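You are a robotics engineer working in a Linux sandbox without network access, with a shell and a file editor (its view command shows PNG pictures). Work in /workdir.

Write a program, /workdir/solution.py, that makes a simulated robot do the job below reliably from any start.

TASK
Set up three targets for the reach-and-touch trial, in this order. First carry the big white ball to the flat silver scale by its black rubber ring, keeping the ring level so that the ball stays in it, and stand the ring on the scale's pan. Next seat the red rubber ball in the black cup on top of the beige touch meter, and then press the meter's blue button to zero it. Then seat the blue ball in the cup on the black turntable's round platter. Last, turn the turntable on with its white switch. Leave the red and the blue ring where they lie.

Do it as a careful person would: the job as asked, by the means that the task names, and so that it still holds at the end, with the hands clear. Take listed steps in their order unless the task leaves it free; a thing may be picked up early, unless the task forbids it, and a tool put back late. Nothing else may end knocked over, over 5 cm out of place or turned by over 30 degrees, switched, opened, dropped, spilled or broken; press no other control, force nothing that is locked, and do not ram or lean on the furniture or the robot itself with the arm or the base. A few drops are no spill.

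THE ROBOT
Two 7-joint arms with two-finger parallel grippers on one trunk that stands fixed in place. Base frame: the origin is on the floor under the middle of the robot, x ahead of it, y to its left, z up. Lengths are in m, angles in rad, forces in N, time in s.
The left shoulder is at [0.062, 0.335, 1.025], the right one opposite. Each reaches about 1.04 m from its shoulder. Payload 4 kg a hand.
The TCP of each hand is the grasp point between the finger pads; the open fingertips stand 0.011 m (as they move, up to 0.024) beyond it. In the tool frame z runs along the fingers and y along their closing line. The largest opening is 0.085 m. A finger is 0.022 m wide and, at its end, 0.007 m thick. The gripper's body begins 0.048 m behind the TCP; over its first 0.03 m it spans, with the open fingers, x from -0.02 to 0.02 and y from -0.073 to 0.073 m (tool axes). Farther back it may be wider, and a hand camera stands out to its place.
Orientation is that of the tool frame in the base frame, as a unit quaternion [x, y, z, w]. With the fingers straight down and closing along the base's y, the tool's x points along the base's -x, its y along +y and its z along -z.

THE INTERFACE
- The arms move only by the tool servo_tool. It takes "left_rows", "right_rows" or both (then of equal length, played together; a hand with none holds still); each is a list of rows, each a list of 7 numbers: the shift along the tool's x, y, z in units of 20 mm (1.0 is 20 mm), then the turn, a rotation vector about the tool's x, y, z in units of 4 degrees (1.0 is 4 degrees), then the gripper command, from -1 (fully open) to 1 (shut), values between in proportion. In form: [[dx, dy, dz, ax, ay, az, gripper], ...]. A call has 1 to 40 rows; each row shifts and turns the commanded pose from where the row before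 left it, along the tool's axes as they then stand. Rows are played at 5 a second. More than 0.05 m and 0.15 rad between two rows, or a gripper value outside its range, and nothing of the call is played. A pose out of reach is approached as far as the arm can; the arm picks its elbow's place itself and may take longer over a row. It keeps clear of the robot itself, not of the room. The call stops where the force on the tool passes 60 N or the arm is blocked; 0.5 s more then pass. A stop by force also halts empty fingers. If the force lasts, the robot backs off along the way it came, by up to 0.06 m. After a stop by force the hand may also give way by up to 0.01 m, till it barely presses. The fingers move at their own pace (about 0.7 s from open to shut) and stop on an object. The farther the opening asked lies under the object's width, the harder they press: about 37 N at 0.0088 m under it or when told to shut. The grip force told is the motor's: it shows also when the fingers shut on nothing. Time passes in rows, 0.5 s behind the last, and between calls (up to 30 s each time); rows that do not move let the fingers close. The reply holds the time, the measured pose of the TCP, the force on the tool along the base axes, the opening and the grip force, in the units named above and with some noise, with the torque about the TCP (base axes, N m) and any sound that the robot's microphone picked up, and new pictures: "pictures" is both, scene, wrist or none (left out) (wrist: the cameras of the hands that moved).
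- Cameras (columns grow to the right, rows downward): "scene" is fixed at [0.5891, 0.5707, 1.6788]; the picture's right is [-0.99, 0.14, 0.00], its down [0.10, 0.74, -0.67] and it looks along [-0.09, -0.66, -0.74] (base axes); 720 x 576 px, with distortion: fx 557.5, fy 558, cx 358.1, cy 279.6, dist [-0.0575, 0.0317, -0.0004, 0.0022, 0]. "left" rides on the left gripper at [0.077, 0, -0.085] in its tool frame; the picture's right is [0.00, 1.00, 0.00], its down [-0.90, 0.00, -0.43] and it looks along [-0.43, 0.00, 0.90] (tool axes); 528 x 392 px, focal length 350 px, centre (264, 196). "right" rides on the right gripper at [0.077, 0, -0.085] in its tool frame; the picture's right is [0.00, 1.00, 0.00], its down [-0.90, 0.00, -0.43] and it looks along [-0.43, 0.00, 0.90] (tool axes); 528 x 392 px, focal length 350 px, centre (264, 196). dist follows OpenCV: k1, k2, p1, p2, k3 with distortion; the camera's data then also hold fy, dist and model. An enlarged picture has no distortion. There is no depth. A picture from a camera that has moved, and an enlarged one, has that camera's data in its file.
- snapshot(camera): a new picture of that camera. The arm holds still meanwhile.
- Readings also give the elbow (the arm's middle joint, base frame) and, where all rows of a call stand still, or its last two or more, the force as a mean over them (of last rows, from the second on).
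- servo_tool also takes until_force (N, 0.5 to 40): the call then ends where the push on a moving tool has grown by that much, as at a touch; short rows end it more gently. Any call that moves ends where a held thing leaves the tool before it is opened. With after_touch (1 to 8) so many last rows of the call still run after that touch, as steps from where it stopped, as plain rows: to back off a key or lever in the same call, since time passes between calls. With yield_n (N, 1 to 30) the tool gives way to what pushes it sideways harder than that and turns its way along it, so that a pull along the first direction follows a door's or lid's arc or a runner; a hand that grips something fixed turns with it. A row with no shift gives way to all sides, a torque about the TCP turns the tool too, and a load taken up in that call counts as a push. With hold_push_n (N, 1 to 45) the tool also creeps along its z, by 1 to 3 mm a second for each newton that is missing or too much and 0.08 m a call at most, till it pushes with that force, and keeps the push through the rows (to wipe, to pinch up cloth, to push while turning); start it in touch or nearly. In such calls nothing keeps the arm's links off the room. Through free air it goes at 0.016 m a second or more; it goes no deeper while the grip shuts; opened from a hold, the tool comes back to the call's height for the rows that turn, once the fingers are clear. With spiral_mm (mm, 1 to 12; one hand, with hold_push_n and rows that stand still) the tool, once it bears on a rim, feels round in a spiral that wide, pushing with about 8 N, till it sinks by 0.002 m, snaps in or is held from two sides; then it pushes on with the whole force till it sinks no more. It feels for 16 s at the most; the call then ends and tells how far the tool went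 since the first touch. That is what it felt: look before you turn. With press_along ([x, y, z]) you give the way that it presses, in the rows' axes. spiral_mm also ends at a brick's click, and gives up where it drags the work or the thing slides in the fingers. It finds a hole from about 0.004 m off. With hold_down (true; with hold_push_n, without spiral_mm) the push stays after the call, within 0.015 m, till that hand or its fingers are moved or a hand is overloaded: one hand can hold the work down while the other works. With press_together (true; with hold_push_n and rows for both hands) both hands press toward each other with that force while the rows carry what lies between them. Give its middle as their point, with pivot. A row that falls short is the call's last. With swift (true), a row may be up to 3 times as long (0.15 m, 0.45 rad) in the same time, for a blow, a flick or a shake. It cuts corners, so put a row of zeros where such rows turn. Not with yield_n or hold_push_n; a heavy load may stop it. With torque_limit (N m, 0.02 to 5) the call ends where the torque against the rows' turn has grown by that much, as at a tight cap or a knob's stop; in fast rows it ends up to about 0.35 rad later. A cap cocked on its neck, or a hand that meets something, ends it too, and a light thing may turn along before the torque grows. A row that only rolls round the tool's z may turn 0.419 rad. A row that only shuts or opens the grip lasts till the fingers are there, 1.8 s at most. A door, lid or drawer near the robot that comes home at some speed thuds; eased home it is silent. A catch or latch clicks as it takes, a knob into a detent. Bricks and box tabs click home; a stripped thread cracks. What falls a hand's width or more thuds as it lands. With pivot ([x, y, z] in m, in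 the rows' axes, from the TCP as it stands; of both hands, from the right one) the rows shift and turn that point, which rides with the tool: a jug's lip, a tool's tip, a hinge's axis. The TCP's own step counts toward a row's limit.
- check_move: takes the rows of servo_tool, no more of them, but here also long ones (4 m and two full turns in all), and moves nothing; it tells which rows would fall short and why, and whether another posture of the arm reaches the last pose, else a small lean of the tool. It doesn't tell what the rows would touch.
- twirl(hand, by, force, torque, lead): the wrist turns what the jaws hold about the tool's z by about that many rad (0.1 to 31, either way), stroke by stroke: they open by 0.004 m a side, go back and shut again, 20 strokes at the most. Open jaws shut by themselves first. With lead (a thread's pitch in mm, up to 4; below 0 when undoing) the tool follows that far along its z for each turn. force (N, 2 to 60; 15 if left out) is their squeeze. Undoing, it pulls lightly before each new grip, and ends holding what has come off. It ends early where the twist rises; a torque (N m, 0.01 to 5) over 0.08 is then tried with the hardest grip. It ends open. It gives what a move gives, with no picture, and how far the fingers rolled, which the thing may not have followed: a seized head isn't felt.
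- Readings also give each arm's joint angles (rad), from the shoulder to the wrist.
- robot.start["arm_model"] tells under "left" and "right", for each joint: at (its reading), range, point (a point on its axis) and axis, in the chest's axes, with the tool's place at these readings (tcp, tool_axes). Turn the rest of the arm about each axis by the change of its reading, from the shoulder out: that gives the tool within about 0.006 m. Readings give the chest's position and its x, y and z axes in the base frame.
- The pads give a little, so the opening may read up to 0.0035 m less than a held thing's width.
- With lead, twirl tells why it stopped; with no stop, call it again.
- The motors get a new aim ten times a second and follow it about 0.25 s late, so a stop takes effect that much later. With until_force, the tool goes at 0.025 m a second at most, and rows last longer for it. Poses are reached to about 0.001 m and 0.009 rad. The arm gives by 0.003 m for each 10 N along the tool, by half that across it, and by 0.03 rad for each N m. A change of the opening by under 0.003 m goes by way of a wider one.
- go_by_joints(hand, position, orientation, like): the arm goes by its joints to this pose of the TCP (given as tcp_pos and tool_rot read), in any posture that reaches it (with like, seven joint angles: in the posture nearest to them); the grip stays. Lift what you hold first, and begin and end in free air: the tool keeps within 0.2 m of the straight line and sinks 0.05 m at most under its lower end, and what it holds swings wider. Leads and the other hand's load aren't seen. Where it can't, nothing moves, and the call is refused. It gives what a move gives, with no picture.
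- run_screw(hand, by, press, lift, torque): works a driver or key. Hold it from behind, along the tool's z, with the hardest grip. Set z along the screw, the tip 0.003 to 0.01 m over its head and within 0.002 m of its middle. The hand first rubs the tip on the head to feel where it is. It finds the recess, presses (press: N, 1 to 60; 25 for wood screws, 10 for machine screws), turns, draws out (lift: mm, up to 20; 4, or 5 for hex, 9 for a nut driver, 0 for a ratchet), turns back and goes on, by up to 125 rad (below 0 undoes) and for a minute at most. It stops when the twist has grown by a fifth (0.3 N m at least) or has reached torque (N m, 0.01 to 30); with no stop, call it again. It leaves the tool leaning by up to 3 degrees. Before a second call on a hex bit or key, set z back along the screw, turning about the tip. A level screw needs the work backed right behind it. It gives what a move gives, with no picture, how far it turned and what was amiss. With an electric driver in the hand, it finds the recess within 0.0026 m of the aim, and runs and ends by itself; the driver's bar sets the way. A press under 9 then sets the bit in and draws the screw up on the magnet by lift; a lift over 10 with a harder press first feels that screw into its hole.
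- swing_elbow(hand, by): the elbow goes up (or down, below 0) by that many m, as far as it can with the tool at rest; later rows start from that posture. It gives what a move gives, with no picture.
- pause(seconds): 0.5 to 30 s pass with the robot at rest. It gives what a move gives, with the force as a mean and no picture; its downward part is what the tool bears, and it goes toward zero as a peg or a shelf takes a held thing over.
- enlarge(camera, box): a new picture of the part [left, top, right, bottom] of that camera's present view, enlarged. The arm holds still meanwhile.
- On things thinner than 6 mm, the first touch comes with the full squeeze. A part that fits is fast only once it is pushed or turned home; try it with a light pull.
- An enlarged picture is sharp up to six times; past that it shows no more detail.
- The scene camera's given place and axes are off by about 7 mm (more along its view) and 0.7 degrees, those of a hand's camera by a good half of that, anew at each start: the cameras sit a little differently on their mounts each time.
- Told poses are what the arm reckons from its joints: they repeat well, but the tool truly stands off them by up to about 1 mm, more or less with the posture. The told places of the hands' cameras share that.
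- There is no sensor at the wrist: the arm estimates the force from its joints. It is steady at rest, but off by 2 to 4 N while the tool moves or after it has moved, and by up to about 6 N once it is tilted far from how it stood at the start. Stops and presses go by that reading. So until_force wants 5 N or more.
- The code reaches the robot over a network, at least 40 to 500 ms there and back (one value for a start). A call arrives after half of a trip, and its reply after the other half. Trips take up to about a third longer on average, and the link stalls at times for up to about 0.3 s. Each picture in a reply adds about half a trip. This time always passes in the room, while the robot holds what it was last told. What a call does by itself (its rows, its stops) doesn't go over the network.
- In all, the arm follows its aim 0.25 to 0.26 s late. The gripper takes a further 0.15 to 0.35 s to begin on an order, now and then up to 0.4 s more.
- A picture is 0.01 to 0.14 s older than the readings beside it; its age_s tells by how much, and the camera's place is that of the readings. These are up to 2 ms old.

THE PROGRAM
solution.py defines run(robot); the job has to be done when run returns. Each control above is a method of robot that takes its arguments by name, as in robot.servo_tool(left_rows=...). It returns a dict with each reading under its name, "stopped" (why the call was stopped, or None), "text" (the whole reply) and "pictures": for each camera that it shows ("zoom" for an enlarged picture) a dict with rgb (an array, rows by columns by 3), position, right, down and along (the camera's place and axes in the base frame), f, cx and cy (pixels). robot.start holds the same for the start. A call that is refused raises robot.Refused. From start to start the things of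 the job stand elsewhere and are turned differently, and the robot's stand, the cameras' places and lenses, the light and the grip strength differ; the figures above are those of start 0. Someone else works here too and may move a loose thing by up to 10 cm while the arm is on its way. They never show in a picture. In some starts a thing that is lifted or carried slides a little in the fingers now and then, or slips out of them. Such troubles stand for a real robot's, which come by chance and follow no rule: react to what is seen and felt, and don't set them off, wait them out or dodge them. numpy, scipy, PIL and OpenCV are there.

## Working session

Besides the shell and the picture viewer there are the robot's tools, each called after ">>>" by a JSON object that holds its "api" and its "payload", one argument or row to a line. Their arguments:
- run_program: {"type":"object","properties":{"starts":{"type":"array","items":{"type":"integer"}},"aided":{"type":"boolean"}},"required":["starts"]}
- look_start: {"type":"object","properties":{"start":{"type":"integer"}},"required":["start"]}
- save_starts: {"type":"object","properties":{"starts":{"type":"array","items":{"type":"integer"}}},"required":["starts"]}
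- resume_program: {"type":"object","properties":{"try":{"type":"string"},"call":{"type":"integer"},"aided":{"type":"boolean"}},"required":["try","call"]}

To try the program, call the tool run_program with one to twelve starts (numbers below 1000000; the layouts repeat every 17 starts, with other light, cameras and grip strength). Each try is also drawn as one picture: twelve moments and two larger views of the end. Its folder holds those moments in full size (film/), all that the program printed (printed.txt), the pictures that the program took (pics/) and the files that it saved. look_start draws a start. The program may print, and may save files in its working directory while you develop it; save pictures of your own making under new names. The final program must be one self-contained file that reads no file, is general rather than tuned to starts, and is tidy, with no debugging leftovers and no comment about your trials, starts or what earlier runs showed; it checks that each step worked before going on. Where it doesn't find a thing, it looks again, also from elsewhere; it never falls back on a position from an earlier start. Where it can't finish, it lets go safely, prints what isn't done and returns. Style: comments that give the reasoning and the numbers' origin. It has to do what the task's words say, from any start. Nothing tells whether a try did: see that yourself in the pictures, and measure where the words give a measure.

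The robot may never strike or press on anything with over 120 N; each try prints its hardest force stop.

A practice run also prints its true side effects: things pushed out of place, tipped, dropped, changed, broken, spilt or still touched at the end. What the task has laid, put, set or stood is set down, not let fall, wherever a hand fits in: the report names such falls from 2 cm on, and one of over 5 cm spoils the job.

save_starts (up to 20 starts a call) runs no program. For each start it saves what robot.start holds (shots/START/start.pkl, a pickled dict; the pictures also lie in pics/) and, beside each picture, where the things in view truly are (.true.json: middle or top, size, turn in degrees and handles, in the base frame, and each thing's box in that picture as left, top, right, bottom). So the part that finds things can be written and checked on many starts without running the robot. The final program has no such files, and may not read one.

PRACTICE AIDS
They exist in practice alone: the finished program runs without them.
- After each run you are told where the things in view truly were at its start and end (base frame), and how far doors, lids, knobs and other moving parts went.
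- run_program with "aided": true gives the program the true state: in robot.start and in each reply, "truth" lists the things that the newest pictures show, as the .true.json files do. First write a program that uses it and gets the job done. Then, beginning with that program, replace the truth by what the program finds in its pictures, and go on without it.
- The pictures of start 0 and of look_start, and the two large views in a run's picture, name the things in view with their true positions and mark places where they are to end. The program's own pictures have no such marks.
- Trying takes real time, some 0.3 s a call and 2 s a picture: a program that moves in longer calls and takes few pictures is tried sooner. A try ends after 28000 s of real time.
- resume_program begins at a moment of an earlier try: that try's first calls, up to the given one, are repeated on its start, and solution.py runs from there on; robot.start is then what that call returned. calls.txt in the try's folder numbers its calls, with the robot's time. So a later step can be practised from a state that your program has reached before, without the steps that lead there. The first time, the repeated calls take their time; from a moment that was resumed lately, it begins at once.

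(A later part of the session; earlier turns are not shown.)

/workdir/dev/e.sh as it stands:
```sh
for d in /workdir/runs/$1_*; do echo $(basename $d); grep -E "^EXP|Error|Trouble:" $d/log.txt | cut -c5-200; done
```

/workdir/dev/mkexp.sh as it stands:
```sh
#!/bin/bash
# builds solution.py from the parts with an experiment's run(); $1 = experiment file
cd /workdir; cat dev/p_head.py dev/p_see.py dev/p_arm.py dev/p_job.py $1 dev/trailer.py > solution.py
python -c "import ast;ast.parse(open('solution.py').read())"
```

```bash
cd /workdir; cat dev/p_see.py; cat dev/trailer.py
```

```text
# ---------------------------------------------------------------------------- seeing

# The left finger in its camera's picture when open, with 15 px for the mount's error.
FINGER_PIXELS = np.array([[0, 300], [80, 238], [165, 238], [165, 335], [130, 392], [0, 392]])
# How large a thing may seem, to a camera that is up to 2 cm off its told height.
SIZES = np.linspace(0.96, 1.04, 5)

Scale = namedtuple("Scale", "middle yaw pan")
Meter = namedtuple("Meter", "cup button yaw")
Turntable = namedtuple("Turntable", "platter cup switch yaw")


class View:
    """A hand camera's picture. Pixels that fingers or other things hide are NaN."""

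    def __init__(self, picture, balance, mount):
        self.focal = picture["f"]
        self.middle = np.array([picture["cx"], picture["cy"]]) - 0.5
        self.told_origin = np.array(picture["position"])
        self.told_axes = np.column_stack([picture[k] for k in ("right", "down", "along")])
        self.remount(mount)
        # A little blur against the grain; the added 4 keeps ratios of dark pixels calm.
        self.rgb = (cv2.GaussianBlur(picture["rgb"].astype("f"), (0, 0), 0.8) + 4) / balance
        fingers = np.zeros(self.rgb.shape[:2], np.uint8)
        cv2.fillPoly(fingers, [FINGER_PIXELS], 1)
        self.rgb[(fingers | fingers[:, ::-1]) > 0] = np.nan

    def remount(self, mount):
        self.origin = self.told_origin + self.told_axes @ mount[:3]
        self.axes = self.told_axes @ Rotation.from_rotvec(mount[3:]).as_matrix()

    @property
    def light(self):
        """The log of the brightness, so that differences don't depend on the exposure."""
        return np.log(self.rgb.mean(axis=2))

    @property
    def detail(self):
        """How far each pixel stands out from those round it, as print does."""
        light = self.light
        return np.abs(light - cv2.GaussianBlur(light, (0, 0), 2))

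    def tint(self, colour):
        """How far red or blue stands out: 0 for grey, 1 for the pure colour."""
        red, green, blue = np.moveaxis(self.rgb, 2, 0)
        if colour == "red":
            return 1 - np.maximum(green, blue) / red
        return 1 - (red + green) / (2 * blue)

    def pixels(self, points):
        local = (points - self.origin) @ self.axes
        return self.middle + self.focal * local[..., :2] / np.maximum(local[..., 2:], 1e-3)

    def sample(self, image, points):
        where = self.pixels(points).astype("f")
        rows = where.reshape(-1, where.shape[-2], 2)
        values = cv2.remap(image, rows, None, cv2.INTER_LINEAR, borderValue=np.nan)
        return values.reshape(where.shape[:-1])

    def grid(self, near, half, cell, z, yaw=0):
        """A square of points at height z, laid out along a thing's axes."""
        steps = np.arange(-half, half + cell / 2, cell)
        local = np.stack(np.meshgrid(steps, steps, indexing="ij"), axis=-1)
        return offset(at_height(near, z), yaw, local)

    def slid(self, point, z):
        """The point at height z that lies on the same line of sight."""
        sight = point - self.origin
        return self.origin + sight * (z - self.origin[2]) / sight[2]

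    def aim(self, z):
        """The point at height z in the middle of the picture."""
        return self.slid(self.origin + self.axes[:, 2], z)

    def hide(self, spheres):
        for *centre, radius in spheres:
            corners = self.pixels(self.outline(np.array(centre), radius, solid=True))
            cv2.fillPoly(self.rgb, [corners.astype(np.int32)], (np.nan,) * 3)

    def outline(self, centres, radius, solid, count=24):
        """Points round level discs, or round the silhouettes of balls if solid."""
        turn = np.linspace(0, 2 * np.pi, count, endpoint=False)[:, None]
        centres = centres[..., None, :]
        if not solid:
            return centres + radius * np.hstack([np.cos(turn), np.sin(turn), 0 * turn])
        sight = centres - self.origin
        distance = np.linalg.norm(sight, axis=-1, keepdims=True)
        across = np.cross(sight, self.axes[:, 0])
        across /= np.linalg.norm(across, axis=-1, keepdims=True)
        rim = across * np.cos(turn) + np.cross(sight / distance, across) * np.sin(turn)
        return centres + rim * radius / np.sqrt(np.maximum(1 - (radius / distance) ** 2, 0.1))


def mean_of_seen(values, least):
    """The mean over the last axis, or -1 where less than that share of it is seen."""
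    seen = np.isfinite(values)
    mean = np.nansum(values, axis=-1) / np.maximum(seen.sum(axis=-1), 1)
    return np.where(seen.mean(axis=-1) >= least, mean, -1)


def fit_outline(view, image, guess, radius, solid, sign, bands=(0.12, 0.07, 0.04)):
    """Fits a level disc or a ball of known radius to the edges near a guess.

    sign is 1 for a thing brighter than what lies round it, -1 for a darker one and 0 for
    either. Gives the centre and the share of the seen outline that edges bear out.
    """
    centre = np.array(guess, float)
    for band in bands:
        sizes = radius * (1 + np.linspace(-band, band, 41))
        rings = np.array([view.outline(centre, size, solid, 72) for size in sizes])
        pixel = np.linalg.norm(centre - view.origin) / view.focal
        fall = -np.gradient(view.sample(image, rings), sizes / pixel, axis=0)
        fall = sign * fall if sign else np.abs(fall)
        seen = np.flatnonzero(np.isfinite(fall).all(axis=0))
        # The grain makes steps of about 1 % a pixel; a true edge makes several.
        sharp = seen[fall[:, seen].max(axis=0) > 0.015]
        if len(sharp) < 20:
            return centre, 0.0
        rays = rings[fall[:, sharp].argmax(axis=0), sharp] - view.origin
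        rays /= np.linalg.norm(rays, axis=1, keepdims=True)

        def misses(step):
            place = centre + step
            if solid:
                away = np.cross(rays, place - view.origin)
            else:
                away = view.origin + rays * (place[2] - view.origin[2]) / rays[:, 2:] - place
            return (np.linalg.norm(away, axis=1) - radius) / pixel

        # Solving for a step from zero makes the solver set out by millimetres, not by metres.
        fit = least_squares(misses, np.zeros(3), loss="cauchy", x_scale=0.002)
        centre = centre + fit.x
    return centre, np.sum(np.abs(fit.fun) < 1.2) / len(seen)


def find_round(view, z, radius, solid, contrast, near=None, within=0.45, least=0.6, clear=0.85):
    """All discs or balls of this size at about this height, the clearest first.

    They are brighter than what lies round them by the contrast, or darker if it is below 0.
    `least` of the outline has to be in view, and `clear` of that has to show the contrast.
    """
    places = view.grid(view.aim(z) if near is None else near, within, radius / 9, z)
    light = view.light
    inside = view.sample(light, view.outline(places, 0.87 * radius, solid))
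    outside = view.sample(light, view.outline(places, 1.13 * radius, solid))
    # All directions that have the contrast count alike: a few strong ones are no circle.
    score = mean_of_seen(np.clip((inside - outside) / contrast, -1, 1), least)
    found = []
    while score.max() > clear:
        own = np.linalg.norm(places - places[score == score.max()][0], axis=-1) < radius
        guess = places[own & (score > score.max() - 0.04)].mean(axis=0)
        centre, support = fit_outline(view, light, guess, radius, solid, np.sign(contrast))
        # A ball's distance follows from its size in the picture, to within some 3 %. A disc
        # shows its side wall too, so its known height is the better guide.
        slack = 0.015 + (0.04 if solid else 0.09) * (view.origin[2] - z)
        if support > 0.45 and abs(centre[2] - z) < slack:
            found.append(centre if solid else view.slid(centre, z))
        score[own] = -1
    return found


def find_white_ball(view, floor):
    """The bright ball that is smooth: grain makes a detail of up to 0.01, print one of 0.05."""
    for ball in find_round(view, floor + WHITE_ON_RING, RADIUS["white"], True, 0.2):
        face = np.vstack([view.outline(ball, radius, True) for radius in (0.01, 0.02, 0.03)])
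        if mean_of_seen(view.sample(view.detail, face), 0.3) < 0.02:
            return ball
    return None


def find_rings(view, floor, near, ball):
    """The ring that the white ball has left: under the ball if that lies on its rim.

    There a third of the ring shows, dark in the ball's shade. In the open most of it shows,
    but it shines and is only a tenth darker than the table.
    """
    view.hide([[*ball, RADIUS["white"] + 0.003]])
    search = (-0.15, ball, 0.04, 0.33) if on_rim(ball, floor) else (-0.07, near, 0.15, 0.7)
    return find_round(view, floor + RING_HEIGHT / 2, RING_RADIUS, False, *search)


def on_rim(ball, floor):
    """On the ring's rim, the white ball lies 12 mm higher than in its hollow."""
    return abs(ball[2] - floor - RING_HEIGHT - RADIUS["white"]) < 0.006


def patches(view, colour, z, least_tint):
    """The coloured patches of a picture, laid on height z: middle, area and girth.

    The girth is the radius of the largest circle in the patch, and the middle is that
    circle's. So a ball is told from an empty ring, even where the two touch.
    """
    cell = 0.001
    places = view.grid(view.aim(z), min(0.4, view.origin[2] - z), cell, z)
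    tint = view.sample(view.tint(colour), places)
    mask = (tint > least_tint).astype(np.uint8)
    # Glints and seams leave gaps of a few mm.
    mask = cv2.morphologyEx(mask, cv2.MORPH_CLOSE, cv2.getStructuringElement(2, (9, 9)))
    depth = cv2.distanceTransform(mask, cv2.DIST_L2, cv2.DIST_MASK_PRECISE) * cell
    count, labels, stats, _ = cv2.connectedComponentsWithStats(mask)
    for label in range(1, count):
        area = stats[label, cv2.CC_STAT_AREA] * cell ** 2
        if area > 1e-4:
            own = np.where(labels == label, depth, 0)
            yield places[own >= own.max() - cell].mean(axis=0), area, own.max()


def find_small_ball(view, colour, floor):
    """The middle of the red or blue ball. Nothing else of its colour is half as thick."""
    radius = RADIUS[colour]
    thick = [(girth, middle) for middle, _, girth in patches(view, colour, floor + radius, 0.25)
             if 0.75 * radius < girth < 2 * radius]
    if not thick:
        return None
    girth, middle = max(thick, key=lambda patch: patch[0])
    if girth > 1.15 * radius:
        # The patch is as wide as the ring round the ball, so its middle is that of the ring.
        middle = at_height(view.slid(middle, floor + 0.011), middle[2])
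    return middle


def find_buttons(view):
    """Blue patches that have the zero button's size; glare leaves it only a pale tint."""
    return [middle for middle, area, girth in patches(view, "blue", BUTTON_TOP, 0.14)
            if 0.6 < area / BUTTON_SIDE ** 2 < 2.2 and girth > 0.35 * BUTTON_SIDE]


def find_cups(view, rim, near=None, within=0.45):
    return find_round(view, rim, CUP_RADIUS, False, -0.2, near, within)


def find_meter(view):
    """The meter is the black cup that has a blue button at the right distance."""
    for button in find_buttons(view):
        for cup in find_cups(view, METER_RIM, button, 0.16):
            if abs(apart(cup, button) - np.linalg.norm(BUTTON_FROM_CUP)) < 0.012:
                return Meter(cup, button, bearing(button - cup) - bearing(BUTTON_FROM_CUP))
    return None


def find_switch(view, near, yaw):
    """The pivot of the white lever that stands out from the black lid near this place."""
    places = view.grid(near, 0.03, 0.0005, DECK_TOP + 0.008, yaw)
    light = view.sample(view.light, places)
    # The lever and its foot show as 24 x 14 mm; lettering, screws and glints are thinner.
    white = (light > np.nanmedian(light) + 0.35).astype(np.uint8)
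    white = cv2.morphologyEx(white, cv2.MORPH_OPEN, np.ones((13, 13), np.uint8))
    count, labels = cv2.connectedComponents(white)
    blots = [places[labels == label] for label in range(1, count)]
    middles = [blot.mean(axis=0) for blot in blots if 1e-4 < len(blot) * 0.0005 ** 2 < 6e-4]
    # While it is off, the lever leans forward, which puts the blot 4 mm before the pivot.
    pivots = [at_height(middle, DECK_TOP) + 0.004 * heading(yaw) for middle in middles]
    return min((p for p in pivots if apart(p, near) < 0.02),
               key=lambda p: apart(p, near), default=None)


def find_turntable(view):
    """A bright platter with a cup on it; the display on the lid tells where its front is."""
    yaws = np.arange(-180, 180, 0.5)
    edge = np.array([[x, y] for x in (-1, 1) for y in np.linspace(-0.9, 0.9, 10)]
                    + [[x, y] for x in (-0.5, 0, 0.5) for y in (-1, 1)])
    margin = 0.003 * np.where(np.abs(edge) == 1, edge, 0)
    # The cup takes up or hides as much as a quarter of the platter's outline.
    for platter in find_round(view, PLATTER_TOP, PLATTER_RADIUS, False, 0.2, clear=0.65):
        lid, light, score = at_height(platter, DECK_TOP), view.light, -1
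        for size in SIZES:
            inside, outside = (view.sample(light, np.array([offset(
                lid, yaw, size * DISPLAY_FROM_PLATTER + edge * DISPLAY_HALF + side * margin)
                for yaw in yaws])) for side in (-1, 1))
            score = np.maximum(score, mean_of_seen(np.clip((inside - outside) / 0.4, -1, 1), 0.7))
        if score.max() < 0.5:
            continue
        yaw = bearing(sum(heading(yaw) for yaw in yaws[score > score.max() - 0.05]))
        cups = [cup for cup in find_cups(view, PLATTER_RIM, platter, 0.06)
                if abs(apart(cup, platter) - CUP_ORBIT) < 0.008]
        if cups:
            return Turntable(platter, cups[0], offset(lid, yaw, SWITCH_FROM_PLATTER), yaw)
    return None


def score_scale(flat, cell):
    """For each cell of a level map, how well four edges frame a scale centred on it.

    Edges are the only sure sign, as the polished top shows anything from white to grey.
    """
    half = np.round(SCALE_HALF / cell).astype(int)
    length, width = 2 * half - 15                       # without the rounded corners
    steps = [np.abs(np.gradient(flat, axis=axis)) for axis in (0, 1)]
    shares = []
    for axis, side in enumerate([(width, 1), (1, length)]):
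        # The share of a side that shows an edge running the right way. The less of it is
        # seen, the nearer that share is taken to a half.
        edges = np.clip((steps[axis] - steps[1 - axis]) / 0.04, 0, 1)
        shares.append((cv2.blur(np.nan_to_num(edges), side) + 0.1)
                      / (cv2.blur(np.isfinite(edges).astype("f"), side) + 0.2))
    score = 0
    for size in SIZES:
        sides = [np.roll(shares[axis], round(way * size * SCALE_HALF[axis] / cell), axis)
                 for axis in (0, 1) for way in (-1, 1)]
        score = np.maximum(score, 0.75 * np.mean(sides, axis=0) + 0.25 * np.min(sides, axis=0))
    # Within the edges the top is smooth, and on the whole no darker than the table.
    rough, seen, level = (cv2.blur(np.nan_to_num(image).astype("f"), (width, length))
                          for image in (np.maximum(*steps) > 0.1, np.isfinite(flat), flat))
    inside = np.zeros(flat.shape, bool)
    inside[half[0]:-half[0], half[1]:-half[1]] = True
    return np.where(inside & (seen > 0.4) & (level > -0.2), score - rough, 0)


def find_scale(view, meter, before=None):
    """The scale, anywhere in the picture or near where it was before."""
    if meter is None:
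        return None
    cell, light = 0.002, view.light
    near, half = (view.aim(PAN_TOP), 0.36) if before is None else (before.middle, 0.25)
    yaws = np.arange(-90, 90, 2) if before is None else before.yaw + np.arange(-40, 41, 2)
    # The meter's top has much the same outline, so it is left out.
    meter_middle = offset(at_height(meter.cup, PAN_TOP), meter.yaw, METER_FROM_CUP)
    matches = []
    for yaw in yaws:
        places = view.grid(near, half, cell, PAN_TOP, yaw)
        score = score_scale(view.sample(light, places), cell)
        score[np.linalg.norm(places - meter_middle, axis=-1) < 0.13] = 0
        matches.append((score.max(), places[score == score.max()][0], yaw))
    score, middle, yaw = max(matches, key=lambda match: match[0])
    trace('SCALE', round(float(score), 2), middle, yaw)
    # The whole scale scores 0.75 to 0.9; partly hidden by the other hand, 0.65 or more.
    if score < (0.7 if before is None else 0.6):
        return None
    if before is None:
        # The front is the end with the sharp print of the display and the tare button. That
        # has a detail of 0.1, or half of it in glare. The maker's name at the back has up to
        # 0.04, which is also granted to an end that isn't in view.
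        front, back = (max(mean_of_seen(view.sample(view.detail, view.grid(
            offset(middle, facing, spot), 0.01, 0.001, PAN_TOP).reshape(-1, 3)), 0.8)
            for spot in SCALE_PRINT) for facing in (yaw, yaw + 180))
        lesser = min(front, back) if min(front, back) >= 0 else 0.04
        if max(front, back) < max(0.045, 1.5 * lesser):
            return None
        yaw += 180 * (back > front)
    return Scale(middle, yaw, offset(middle, yaw, PAN_FROM_SCALE))




# ---- development only
trace = print
def run(robot, _run=run):
    import sys, json, builtins, traceback
    np.set_printoptions(precision=4, suppress=True, linewidth=200)
    log = open('log.txt', 'w', buffering=1); out = sys.stdout
    class Tee:
        def write(s, t):
            log.write(t)
            if t.startswith(('Trying', 'Not done', 'The ')): out.write(t[:200] + '\n')
        def flush(s): pass
    sys.stdout = Tee()
    T = {}; N = [0]
    def note(r):
        for t in r.get('truth') or []:
            n = t['name']; c = np.array(t.get('centre', t.get('top')))
            if n not in ('white ball', 'red ball', 'blue ball', 'bench scale', 'touch probe'): continue
            if n in T and np.linalg.norm(T[n] - c) > 0.003: print('      truth', n, T[n], '->', c)
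            T[n] = c
    note(robot.start)
    class Spy:
        def __getattr__(s, name):
            f = getattr(robot, name)
            if name in ('start', 'Refused'): return f
            def call(**k):
                N[0] += 1; r = f(**k)
                h = k.get('hand') or k.get('camera') or ('left' if 'left_rows' in k else 'right')
                if 'time' in r and name != 'check_move':
                    print(f"  {N[0]} {name[:5]} {h[0]} t{r['time']} p{r[h+'_tcp_pos']} w{r[h+'_width']} g{r[h+'_grasp_force']} F{r[h+'_contact_force']} q{np.round(r[h+'_joint angles'],2).tolist()}")
                    for l in r['text'].split('\n'):
                        if not l.startswith(('time', 'left_', 'right_', 'chest', 'right joints', 'left joints')): print('     >', l[:160])
                else: print(f"  {N[0]} {name} {h}")
                note(r); return r
            return call
    try: _run(Spy())
    except Exception: traceback.print_exc(file=out); traceback.print_exc(file=log)
    sys.stdout = out
```

```bash
cd /workdir; ls runs | tail -40; for r in 037 038 039 040 041 042 043 044 045 046; do dev/e.sh $r; done 2>/dev/null | cut -c1-190 | head -220
```

```text
033_start141
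033_start142
033_start143
033_start144
033_start145
033_start146
034_start147
034_start148
034_start149
034_start150
034_start151
034_start152
035_start212
035_start213
035_start214
035_start215
035_start216
035_start217
035_start218
035_start219
035_start220
035_start221
035_start222
035_start223
036_start220
037_start220
038_start220
039_start220
040_start220
041_start220
042_start220
043_start220
044_start220
045_start101
045_start138
045_start220
045_start222
046_start138
046_start220
046_start222
037_start220
94.7 0.867 0.0764 38.7 [array([43.6, -0.7,  2.8]), array([-1.5, -0. , 19.8])]
96.1 0.8846 0.0764 38.7 [array([43.6, -0.4,  1.7]), array([-0.8,  0.4, 20.2])]
97.6 0.9024 0.0764 39.0 [array([44.1,  0.3,  2.3]), array([-0.6,  0.3, 20.1])]
99.0 0.9201 0.0764 38.8 [array([44.2, -0.4,  1.9]), array([-0.2,  0.4, 20.3])]
100.5 0.9387 0.0764 38.5 [array([43.9,  0. ,  2.7]), array([-1.1,  0.6, 19.8])]
101.9 0.9562 0.0764 39.3 [array([44. , -0.4,  1.8]), array([-1.3,  0.4, 20.5])]
103.7 0.9568 0.0764 38.5 [array([43.7, -0.8,  2.5]), array([-1.4, -0.2, 19.6])]
105.3 0.9557 0.0764 38.5 [array([43.8, -0.3,  2.4]), array([-1.3,  0.2, 19.4])]
107.0 0.956 0.0764 38.6 [array([43.4, -0.2,  2.3]), array([-1.3, -0.2, 20.1])]
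108.6 0.9555 0.0764 38.5 [array([43.9, -0.5,  2.2]), array([-0.9,  0.9, 19.8])]
110.3 0.9552 0.0764 38.8 [array([44.2,  0.1,  2.1]), array([-1.4,  0.1, 20.3])]
038_start220
93.1 0.8677 0.065 7.0 [array([49.5, -0.5,  9.7]), array([ 0.5, -0.5, 25.5])]
94.5 0.8846 0.065 7.0 [array([48.9, -0.4, 10.4]), array([-0.4,  0.3, 25.6])]
96.0 0.9029 0.065 7.4 [array([49.3, -0.3,  9.7]), array([ 0.3, -0.1, 25.5])]
97.4 0.9206 0.065 7.1 [array([49. , -0.2, 10.5]), array([ 0.6, -1. , 25.4])]
98.8 0.9389 0.065 7.5 [array([49.3, -0.2,  9.5]), array([ 0.3, -0.1, 25.4])]
100.2 0.9567 0.065 7.6 [array([48.8, -0.4, 10.4]), array([-0.5,  0.3, 25.6])]
101.9 0.9564 0.065 6.8 [array([48.8, -0.8,  9.7]), array([-0.5, -0.1, 24.9])]
103.5 0.9561 0.065 6.8 [array([49.5, -0.4, 10.5]), array([-0.1, -0.6, 25.2])]
105.2 0.9557 0.065 6.9 [array([48.7, -0.1, 10.2]), array([ 0. , -0.2, 24.4])]
106.8 0.956 0.065 6.8 [array([49.3,  0.3,  9.8]), array([-0.3,  0.1, 24.4])]
108.4 0.9557 0.065 7.0 [array([48.8, -0.3, 10.4]), array([ 0.7, -0.2, 25.9])]
039_start220
-0.01 0 0.07 0.0714 4.3 [-6.3 -0.4  9.9] 0 -89.0
-0.01 0 0.062 0.0642 9.9 [-6.7 -0.1 11.1] 0 -89.0
0 0 0.07 0.0711 3.8 [-2.   0.2 18.3] 0 -89.0
0 0 0.062 0.0654 8.3 [-2.3  0.5 20. ] 0 -89.0
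0.006 0 0.07 0.0711 2.2 [-0.2 -0.4 23.2] 0 -89.0
0.006 0 0.062 0.0642 9.7 [ 0.2 -0.2 25.2] 1 -88.0
0.009 0 0.07 0.0711 1.9 [ 0.5 -0.3 25.3] 0 -88.0
0.009 0 0.062 0.065 8.0 [ 0.9 -0.8 26.8] 1 -88.0
0.012 0 0.07 0.0707 2.7 [ 2.6 -0.2 28.1] 0 -88.0
0.012 0 0.062 0.0631 8.2 [ 2.2 -0.6 29.8] 1 -87.0
0.006 0.004 0.07 0.0711 2.9 [-4.  -0.3 24.4] 0 -85.0
0.006 0.004 0.062 0.0638 9.5 [-4.3 -0.1 25.7] 1 -84.0
0.006 0.007 0.07 0.0711 3.0 [-5.6 -1.  26.3] 0 -84.0
0.006 0.007 0.062 0.0638 10.3 [-5.8 -0.4 27.3] 1 -83.0
0.006 0.01 0.07 0.0711 2.8 [-9.3 -0.7 26.6] 0 -82.0
0.006 0.01 0.062 0.0638 8.1 [-9.1 -1.1 27.9] 1 -81.0
0 0.007 0.07 0.0711 2.7 [-9.8  0.2 20.8] 0 -81.0
0 0.007 0.062 0.0635 8.0 [-9.1 -0.2 22.5] 0 -81.0
0 0.01 0.07 0.0711 2.7 [-11.9  -0.7  22.3] 0 -81.0
0 0.01 0.062 0.0635 8.7 [-11.   -0.4  24.1] 0 -81.0
040_start220
26 0.006 0.076 0.0764 0.0 ring fwd,up 0.8 0.0 tilt 0 ball fwd,up 0.8 2.0 ball in tool [43.2 -0.4  4.5]
26 0.006 0.072 0.0745 5.7 ring fwd,up 0.8 0.0 tilt 0 ball fwd,up 2.2 3.0 ball in tool [44.6 -0.3  5.5]
26 0.006 0.068 0.0741 20.7 ring fwd,up 0.8 0.0 tilt 0 ball fwd,up 3.0 3.0 ball in tool [45.1 -0.8  6.4]
26 0.006 0.064 0.0741 37.3 ring fwd,up 0.8 0.0 tilt 0 ball fwd,up 2.2 3.0 ball in tool [44.5 -0.4  5.9]
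26 0.006 lift 0.0741 37.9 ring fwd,up 0.2 8.0 tilt 1 ball fwd,up 3.6 3.0 ball in tool [45.2 -0.9  6.6]
26 0.01 0.076 0.0764 0.2 ring fwd,up 0.0 0.0 tilt 0 ball fwd,up 0.6 1.0 ball in tool [43.4  0.2  9. ]
26 0.01 0.072 0.0726 0.0 ring fwd,up 0.6 0.0 tilt 0 ball fwd,up 2.2 2.0 ball in tool [45.3 -0.3 10.7]
26 0.01 0.068 0.0714 11.1 ring fwd,up 1.4 0.0 tilt 0 ball fwd,up 2.8 3.0 ball in tool [46.8 -0.  11.7]
26 0.01 0.064 0.0714 21.6 ring fwd,up 1.4 0.0 tilt 0 ball fwd,up 2.8 3.0 ball in tool [46.7 -0.  11.7]
26 0.01 lift 0.0714 21.5 ring fwd,up 0.8 8.0 tilt 0 ball fwd,up 2.8 2.0 ball in tool [46.1 -0.6 11.6]
26 0.014 0.076 0.076 0.0 ring fwd,up 0.0 0.0 tilt 0 ball fwd,up 0.0 0.0 ball in tool [43.7  0.2 11.7]
26 0.014 0.072 0.0817 2.9 ring fwd,up 0.0 0.0 tilt 0 ball fwd,up 0.8 1.0 ball in tool [45.  -0.5 12.1]
26 0.014 0.068 0.0703 4.9 ring fwd,up 0.8 0.0 tilt 0 ball fwd,up 1.4 2.0 ball in tool [46.5 -0.4 13. ]
26 0.014 0.064 0.0699 20.8 ring fwd,up 0.8 0.0 tilt 0 ball fwd,up 1.4 2.0 ball in tool [46.6 -0.4 13.1]
26 0.014 lift 0.0699 20.6 ring fwd,up 0.2 8.0 tilt 0 ball fwd,up 2.8 2.0 ball in tool [46.9 -0.5 13.8]
26 0.018 0.076 0.076 0.1 ring fwd,up 0.0 0.0 tilt 0 ball fwd,up 0.0 0.0 ball in tool [45.5  0.  15.9]
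26 0.018 0.072 0.0718 0.0 ring fwd,up 0.0 0.0 tilt 0 ball fwd,up 0.0 0.0 ball in tool [45.5 -0.1 15.8]
26 0.018 0.068 0.068 0.2 ring fwd,up 0.8 0.0 tilt 0 ball fwd,up 1.4 1.0 ball in tool [47.4 -0.4 17.5]
26 0.018 0.064 0.0657 4.0 ring fwd,up 1.4 0.0 tilt 0 ball fwd,up 2.2 2.0 ball in tool [48.7 -0.1 18.5]
_path>.Trouble: the right hand was stopped: stopped in row 3 (right hand): the held thing left the tool; the commanded pose is now the measured one
041_start220
start 0.0756 37.1 [(array([43.7,  0.1,  4.5]), 4, [0.1, 0.1, 0.1]), (array([-1. ,  0. , 22.2]), 0, [0.079, 0.079, 0.014])]
up 0.0756 37.9 [(array([44.5, -0.2,  4.5]), 4, [0.1, 0.1, 0.1]), (array([-1.5,  0.4, 22.1]), 0, [0.079, 0.079, 0.014])]
34 0.0756 37.1 [(array([45. , -0.3,  4.4]), 11, [0.1, 0.1, 0.1]), (array([-0.8, -0.3, 22.4]), 8, [0.079, 0.079, 0.014])]
42 0.0756 37.9 [(array([44.6, -0.2,  4.4]), 19, [0.1, 0.1, 0.1]), (array([-0.3, -0.3, 21.9]), 16, [0.079, 0.079, 0.014])]
50 0.0756 37.0 [(array([44.2, -0.6,  4.8]), 27, [0.1, 0.1, 0.1]), (array([-0.5, -0.2, 22. ]), 24, [0.079, 0.079, 0.014])]
58 0.0756 37.3 [(array([44.7, -0.1,  4.5]), 35, [0.1, 0.1, 0.1]), (array([-0.8, -0.5, 22.2]), 32, [0.079, 0.079, 0.014])]
66 0.0669 8.9 [(array([149.3,  -9.5,  69.6]), 176, [0.1, 0.1, 0.1]), (array([-1.2, -0.1, 24.2]), 39, [0.079, 0.079, 0.014])]
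74 0.0654 7.8 [(array([166. ,  14.1,  50.8]), 156, [0.1, 0.1, 0.1]), (array([-0.2, -0.1, 24.7]), 36, [0.079, 0.079, 0.014])]
042_start220
26 0.006 0.002 0.07 0.0711 3.1 ring fwd,up 1.4 0.0 tilt 0 ball fwd,up 5.8 5.0 ring [-0.9 -0.1 23.7] 
26 0.006 0.002 0.062 0.0638 9.2 ring fwd,up 2.2 0.0 tilt 1 ball fwd,up 9.2 7.0 ring [-0.9 -0.9 25.2] 
26 0.006 0.002 lift 0.065 7.9 ring fwd,up 2.8 8.0 tilt 1 ball fwd,up 9.4 6.0 ring [-0.4  0.3 24.9] 
26 0.006 0.002 wait 0.065 7.2 ring fwd,up 2.8 7.0 tilt 1 ball fwd,up 9.4 7.0 ring [-1.3  0.1 25.2] 
26 0.006 0.004 0.07 0.0844 39.7 ring fwd,up 2.2 0.0 tilt 0 ball fwd,up 0.0 0.0 ring [-4.  -0.4 24.2] 
26 0.006 0.004 0.062 0.0844 38.9 ring fwd,up 3.0 0.0 tilt 0 ball fwd,up 0.0 0.0 ring [-3.6 -1.  25. ] 
26 0.006 0.004 lift 0.0844 39.0 ring fwd,up 3.0 0.0 tilt 0 ball fwd,up 0.0 8.0 ring [-10.7  -0.3  28.2] 
26 0.006 0.004 wait 0.0844 38.5 ring fwd,up 3.0 0.0 tilt 0 ball fwd,up 0.0 8.0 ring [-10.6  -0.4  28.1] 
26 0.006 0.006 0.07 0.0711 4.0 ring fwd,up 0.6 0.0 tilt 0 ball fwd,up 195.1 -2.0 ring [-5.8 -0.2 22.9] 
043_start220
start 0.0851 0.0 z 0.857 tilt 0 ball fwd,up 0.0 0.0 ring [ 0.5  0.2 21.9] 
there 0.0851 0.1 z 0.857 tilt 0 ball fwd,up 0.0 0.0 ring [ 0.3 -0.3 25.3] 
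0.062 0.0737 38.8 z 0.857 tilt 0 ball fwd,up 3.6 3.0 ring [ 0.6 -0.7 26.1] 
go 0.0737 38.6 z 0.877 tilt 0 ball fwd,up 3.6 3.0 ring [ 0.2 -0.7 26. ] 
go 0.0737 39.1 z 0.897 tilt 0 ball fwd,up 3.6 3.0 ring [ 0.4 -0.6 25.7] 
go 0.0737 38.6 z 0.917 tilt 0 ball fwd,up 3.6 3.0 ring [ 0.4 -0.9 26.1] 
go 0.0737 38.4 z 0.937 tilt 0 ball fwd,up 3.6 3.0 ring [ 0.3 -0.  25.9] 
go 0.0737 39.2 z 0.936 tilt 0 ball fwd,up 3.6 3.0 ring [ 0.2 -0.2 25.7] 
go 0.0737 38.6 z 0.936 tilt 0 ball fwd,up 3.6 3.0 ring [ 0.1 -0.7 25.5] 
go 0.0737 38.5 z 0.936 tilt 0 ball fwd,up 3.6 3.0 ring [ 0.7 -0.5 25.1] 
go 0.0737 38.9 z 0.935 tilt 0 ball fwd,up 3.6 3.0 ring [ 0.2 -0.5 25.9] 
go 0.0737 38.8 z 0.935 tilt 0 ball fwd,up 3.6 3.0 ring [ 0.3  0.  25.2] 
044_start220
92.2 0.8665 0.0752 4.9 [array([43.8,  0.2,  4.2]), array([ 0.3, -0.4, 22.3])]
94.1 0.8847 0.0752 4.5 [array([44.5, -0.5,  3.8]), array([ 1.3, -0.2, 22.4])]
95.9 0.9026 0.0752 5.5 [array([43.8, -0. ,  4.5]), array([ 0.4, -0.6, 22.6])]
97.6 0.9206 0.0752 4.6 [array([43.9, -0.3,  4.8]), array([ 0.4,  0.6, 22.6])]
99.3 0.9391 0.0752 5.1 [array([44.4, -0.4,  4.5]), array([ 0., -1., 23.])]
101.1 0.957 0.0752 5.3 [array([44.4,  0. ,  4.2]), array([ 0. , -0.6, 22.8])]
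103.1 0.957 0.0752 4.4 [array([44.6, -0.1,  4.7]), array([ 0.8, -0.1, 22.1])]
105.1 0.9561 0.0752 5.2 [array([44. , -0.4,  3.8]), array([ 0.8, -0.1, 22.5])]
107.0 0.9563 0.0752 5.1 [array([44. , -0. ,  4.2]), array([ 0.4,  0.7, 22.1])]
109.0 0.956 0.0752 4.7 [array([43.9, -0.5,  3.3]), array([-0.2, -0.2, 22.4])]
111.3 0.9559 0.0752 4.7 [array([44. , -0.6,  3.3]), array([-0.1, -0.3, 22.3])]
045_start101
0 [[-1.0, 1.0, 11.0], [-0.0, 0.0, 11.0], [-0.0, 1.0, 12.0]] 0.0595 
1 [[1.0, 1.0, 11.0], [0.0, 1.0, 11.0], [0.0, 0.0, 11.0]] 0.0595 
2 [[-0.0, 0.0, 11.0], [-0.0, 0.0, 11.0], [-0.0, 1.0, 11.0]] 0.0595 
3 [[-1.0, 1.0, 11.0], [-1.0, 0.0, 11.0], [-4.0, 1.0, 11.0]] 0.0595 
_path>.Trouble: the right hand stays 0.004 m off its aim
045_start138
0 [[1.0, -0.0, 10.0], [1.0, 0.0, 10.0], [-4.0, -1.0, 10.0]] 0.0595 
1 [[-1.0, -0.0, 11.0], [-0.0, -0.0, 11.0], [-0.0, -0.0, 12.0]] 0.0595 
2 [[-0.0, 0.0, 11.0], [-3.0, -0.0, 11.0], [-3.0, -0.0, 11.0]] 0.0595 
3 [[-0.0, -0.0, 11.0], [-1.0, 0.0, 11.0], [-1.0, 0.0, 11.0]] 0.0595 
4 [[0.0, -0.0, 11.0], [1.0, -0.0, 11.0], [-3.0, -0.0, 11.0]] 0.0595 
5 [[-0.0, -0.0, 11.0], [0.0, -0.0, 11.0], [0.0, 0.0, 12.0]] 0.0595 
6 [[-0.0, 0.0, 11.0], [-0.0, -0.0, 11.0], [-1.0, -0.0, 11.0]] 0.0595 
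7 [[-1.0, 0.0, 10.0], [-0.0, -0.0, 11.0], [-5.0, -0.0, 11.0]] 0.0595 
8 [[1.0, -0.0, 10.0], [1.0, 0.0, 10.0], [1.0, 0.0, 10.0]] 0.0595 
9 [[0.0, -1.0, 11.0], [-0.0, 0.0, 10.0], [-1.0, -0.0, 10.0]] 0.0595 
10 [[-1.0, 0.0, 10.0], [-0.0, 0.0, 10.0], [-1.0, 1.0, 10.0]] 0.0595 
11 [[1.0, -0.0, 11.0], [1.0, -0.0, 11.0], [0.0, 0.0, 10.0]] 0.0595 
12 [[-0.0, -0.0, 10.0], [-0.0, 0.0, 11.0], [0.0, 0.0, 11.0]] 0.0595 
13 [[-1.0, 0.0, 11.0], [-0.0, 1.0, 11.0], [-0.0, 0.0, 10.0]] 0.0595 
045_start220
0 [[0.0, -0.0, 10.0], [-0.0, -1.0, 10.0], [-7.0, -0.0, 11.0]] 0.0597 
1 [[1.0, -0.0, 10.0], [1.0, -0.0, 10.0], [2.0, 0.0, 10.0]] 0.0597 
_path>.Trouble: the right hand stays 0.003 m off its aim
045_start222
0 [[-0.0, 0.0, 11.0], [-1.0, -0.0, 11.0], [-1.0, -0.0, 11.0]] 0.0597 
1 [[1.0, -0.0, 11.0], [-4.0, -0.0, 11.0], [-3.0, 0.0, 10.0]] 0.0597 
2 [[-0.0, -0.0, 10.0], [-0.0, -0.0, 12.0], [0.0, -0.0, 11.0]] 0.0597 
3 [[-0.0, -0.0, 10.0], [-0.0, -0.0, 10.0], [-7.0, -0.0, 10.0]] 0.0597 
4 [[-1.0, -0.0, 11.0], [-1.0, -0.0, 10.0], [-1.0, -0.0, 11.0]] 0.0597 
5 [[0.0, -0.0, 10.0], [-0.0, -0.0, 11.0], [0.0, -0.0, 11.0]] 0.0597 
6 [[0.0, -0.0, 10.0], [0.0, -1.0, 11.0], [-0.0, 0.0, 10.0]] 0.0597 
7 [[-0.0, -0.0, 10.0], [-0.0, -1.0, 11.0], [0.0, -0.0, 10.0]] 0.0597 
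8 [[-0.0, -0.0, 10.0], [-0.0, 0.0, 11.0], [-0.0, -0.0, 10.0]] 0.0597 
9 [[0.0, -0.0, 11.0], [-0.0, -0.0, 10.0], [0.0, -0.0, 11.0]] 0.0597 
10 [[0.0, -0.0, 10.0], [0.0, 0.0, 10.0], [-6.0, -0.0, 11.0]] 0.0597 
11 [[1.0, 0.0, 11.0], [1.0, 0.0, 11.0], [1.0, -0.0, 11.0]] 0.0597 
12 [[0.0, -0.0, 11.0], [-5.0, -0.0, 11.0], [-6.0, -0.0, 10.0]] 0.0597 
13 [[1.0, -0.0, 10.0], [1.0, -0.0, 11.0], [1.0, 0.0, 10.0]] 0.0597 
046_start138
level -0.0001
0 (26, 0.006, 0.0008) w74.8 15N ring[ 1. 23.] t0 ball[2 3] -> w74.8 8N ring[ 1. 23.] t0 ball[2 2] 
1 (26, 0.006, 0.0008) w75.1 8N ring[ 0. 22.] t0 ball[2 3] -> w75.1 8N ring[ 0. 22.] t0 ball[3 2] 
2 (26, 0.006, 0.0008) w75.1 9N ring[ 0. 22.] t0 ball[3 3] -> w75.1 8N ring[-0. 22.] t0 ball[4 3] 
3 (26, 0.006, 0.0008) w75.1 9N ring[-0. 22.] t0 ball[3 3] -> w75.1 8N ring[-1. 22.] t0 ball[3 3] 
4 (26, 0.006, 0.0008) w74.8 7N ring[ 0. 23.] t0 ball[3 3] -> w74.8 7N ring[-0. 24.] t0 ball[2 3] 
5 (26, 0.006, 0.0008) w74.8 5N ring[ 1. 23.] t0 ball[3 2] -> w74.8 5N ring[ 1. 23.] t0 ball[2 2] 
6 (26, 0.006, 0.0008) w74.4 13N ring[-0. 24.] t0 ball[4 3] -> w74.4 5N ring[-0. 24.] t0 ball[3 3] 
7 (26, 0.006, 0.0008) w74.8 7N ring[-0. 23.] t0 ball[3 3] -> w74.8 7N ring[ 0. 23.] t0 ball[3 3] 
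8 (26, 0.006, 0.0008) w74.8 5N ring[ 1. 23.] t0 ball[2 2] -> w74.8 5N ring[ 1. 24.] t0 ball[2 2] 
9 (26, 0.006, 0.0008) w74.8 7N ring[ 0. 23.] t0 ball[3 3] -> w74.8 7N ring[-0. 23.] t0 ball[4 3] 
10 (26, 0.006, 0.0008) w75.1 5N ring[-0. 22.] t0 ball[4 3] -> w73.2 0N ring[-70.  48.] t0 ball[209 -2] LEFT
046_start220
level 0.0001
0 (26, 0.006, 0.0008) w75.2 6N ring[-1. 22.] t0 ball[4 3] -> w75.2 6N ring[-0. 23.] t0 ball[4 2] 
1 (26, 0.006, 0.0008) w74.9 7N ring[ 1. 23.] t0 ball[3 3] -> w72.6 0N ring[-76.  49.] t0 ball[181 -2] LEFT
046_start222
level -0.0001
0 (26, 0.006, 0.0008) w74.9 10N ring[-1. 23.] t0 ball[4 3] -> w74.9 9N ring[-0. 23.] t1 ball[4 3] 
1 (26, 0.006, 0.0008) w75.3 9N ring[-0. 22.] t0 ball[4 3] -> w75.3 9N ring[-0. 23.] t0 ball[4 3] 
2 (26, 0.006, 0.0008) w74.9 6N ring[ 0. 23.] t0 ball[3 3] -> w74.9 7N ring[-0. 23.] t0 ball[4 3] 
3 (26, 0.006, 0.0008) w75.3 8N ring[-0. 23.] t0 ball[3 3] -> w75.3 8N ring[-1. 23.] t0 ball[4 3] 
4 (26, 0.006, 0.0008) w75.7 8N ring[ 0. 22.] t0 ball[3 2] -> w75.7 8N ring[ 1. 23.] t0 ball[2 2] 
5 (26, 0.006, 0.0008) w74.9 7N ring[-0. 23.] t0 ball[4 3] -> w74.9 6N ring[-0. 24.] t0 ball[4 3] 
6 (26, 0.006, 0.0008) w74.5 4N ring[-0. 24.] t0 ball[4 3] -> w72.9 0N ring[-57.  49.] t0 ball[161 -2] LEFT
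```

```bash
cd /workdir; sed -i 's/^CASES = .*/CASES = [(26, 0.006, 0.0024, (0.070, 0.062))]/; s/^N = .*/N = 14/' dev/x19.py; dev/mkexp.sh dev/x19.py; ls runs/039_start220/pics | head -50; ls runs/039_start220/film
```

```text
083_right.json
083_right.png
090_right.json
090_right.png
092_right.json
092_right.png
094_right.json
094_right.png
099_right.json
099_right.png
101_right.json
101_right.png
103_right.json
103_right.png
108_right.json
108_right.png
110_right.json
110_right.png
112_right.json
112_right.png
118_right.json
118_right.png
120_right.json
120_right.png
123_right.json
123_right.png
129_right.json
129_right.png
132_right.json
132_right.png
134_right.json
134_right.png
139_right.json
139_right.png
142_right.json
142_right.png
144_right.json
144_right.png
149_right.json
149_right.png
151_right.json
151_right.png
154_right.json
154_right.png
159_right.json
159_right.png
161_right.json
161_right.png
164_right.json
164_right.png
00_89s.png
01_95s.png
02_107s.png
03_113s.png
04_120s.png
05_128s.png
06_143s.png
07_151s.png
08_160s.png
09_170s.png
10_189s.png
11_198s.png
```

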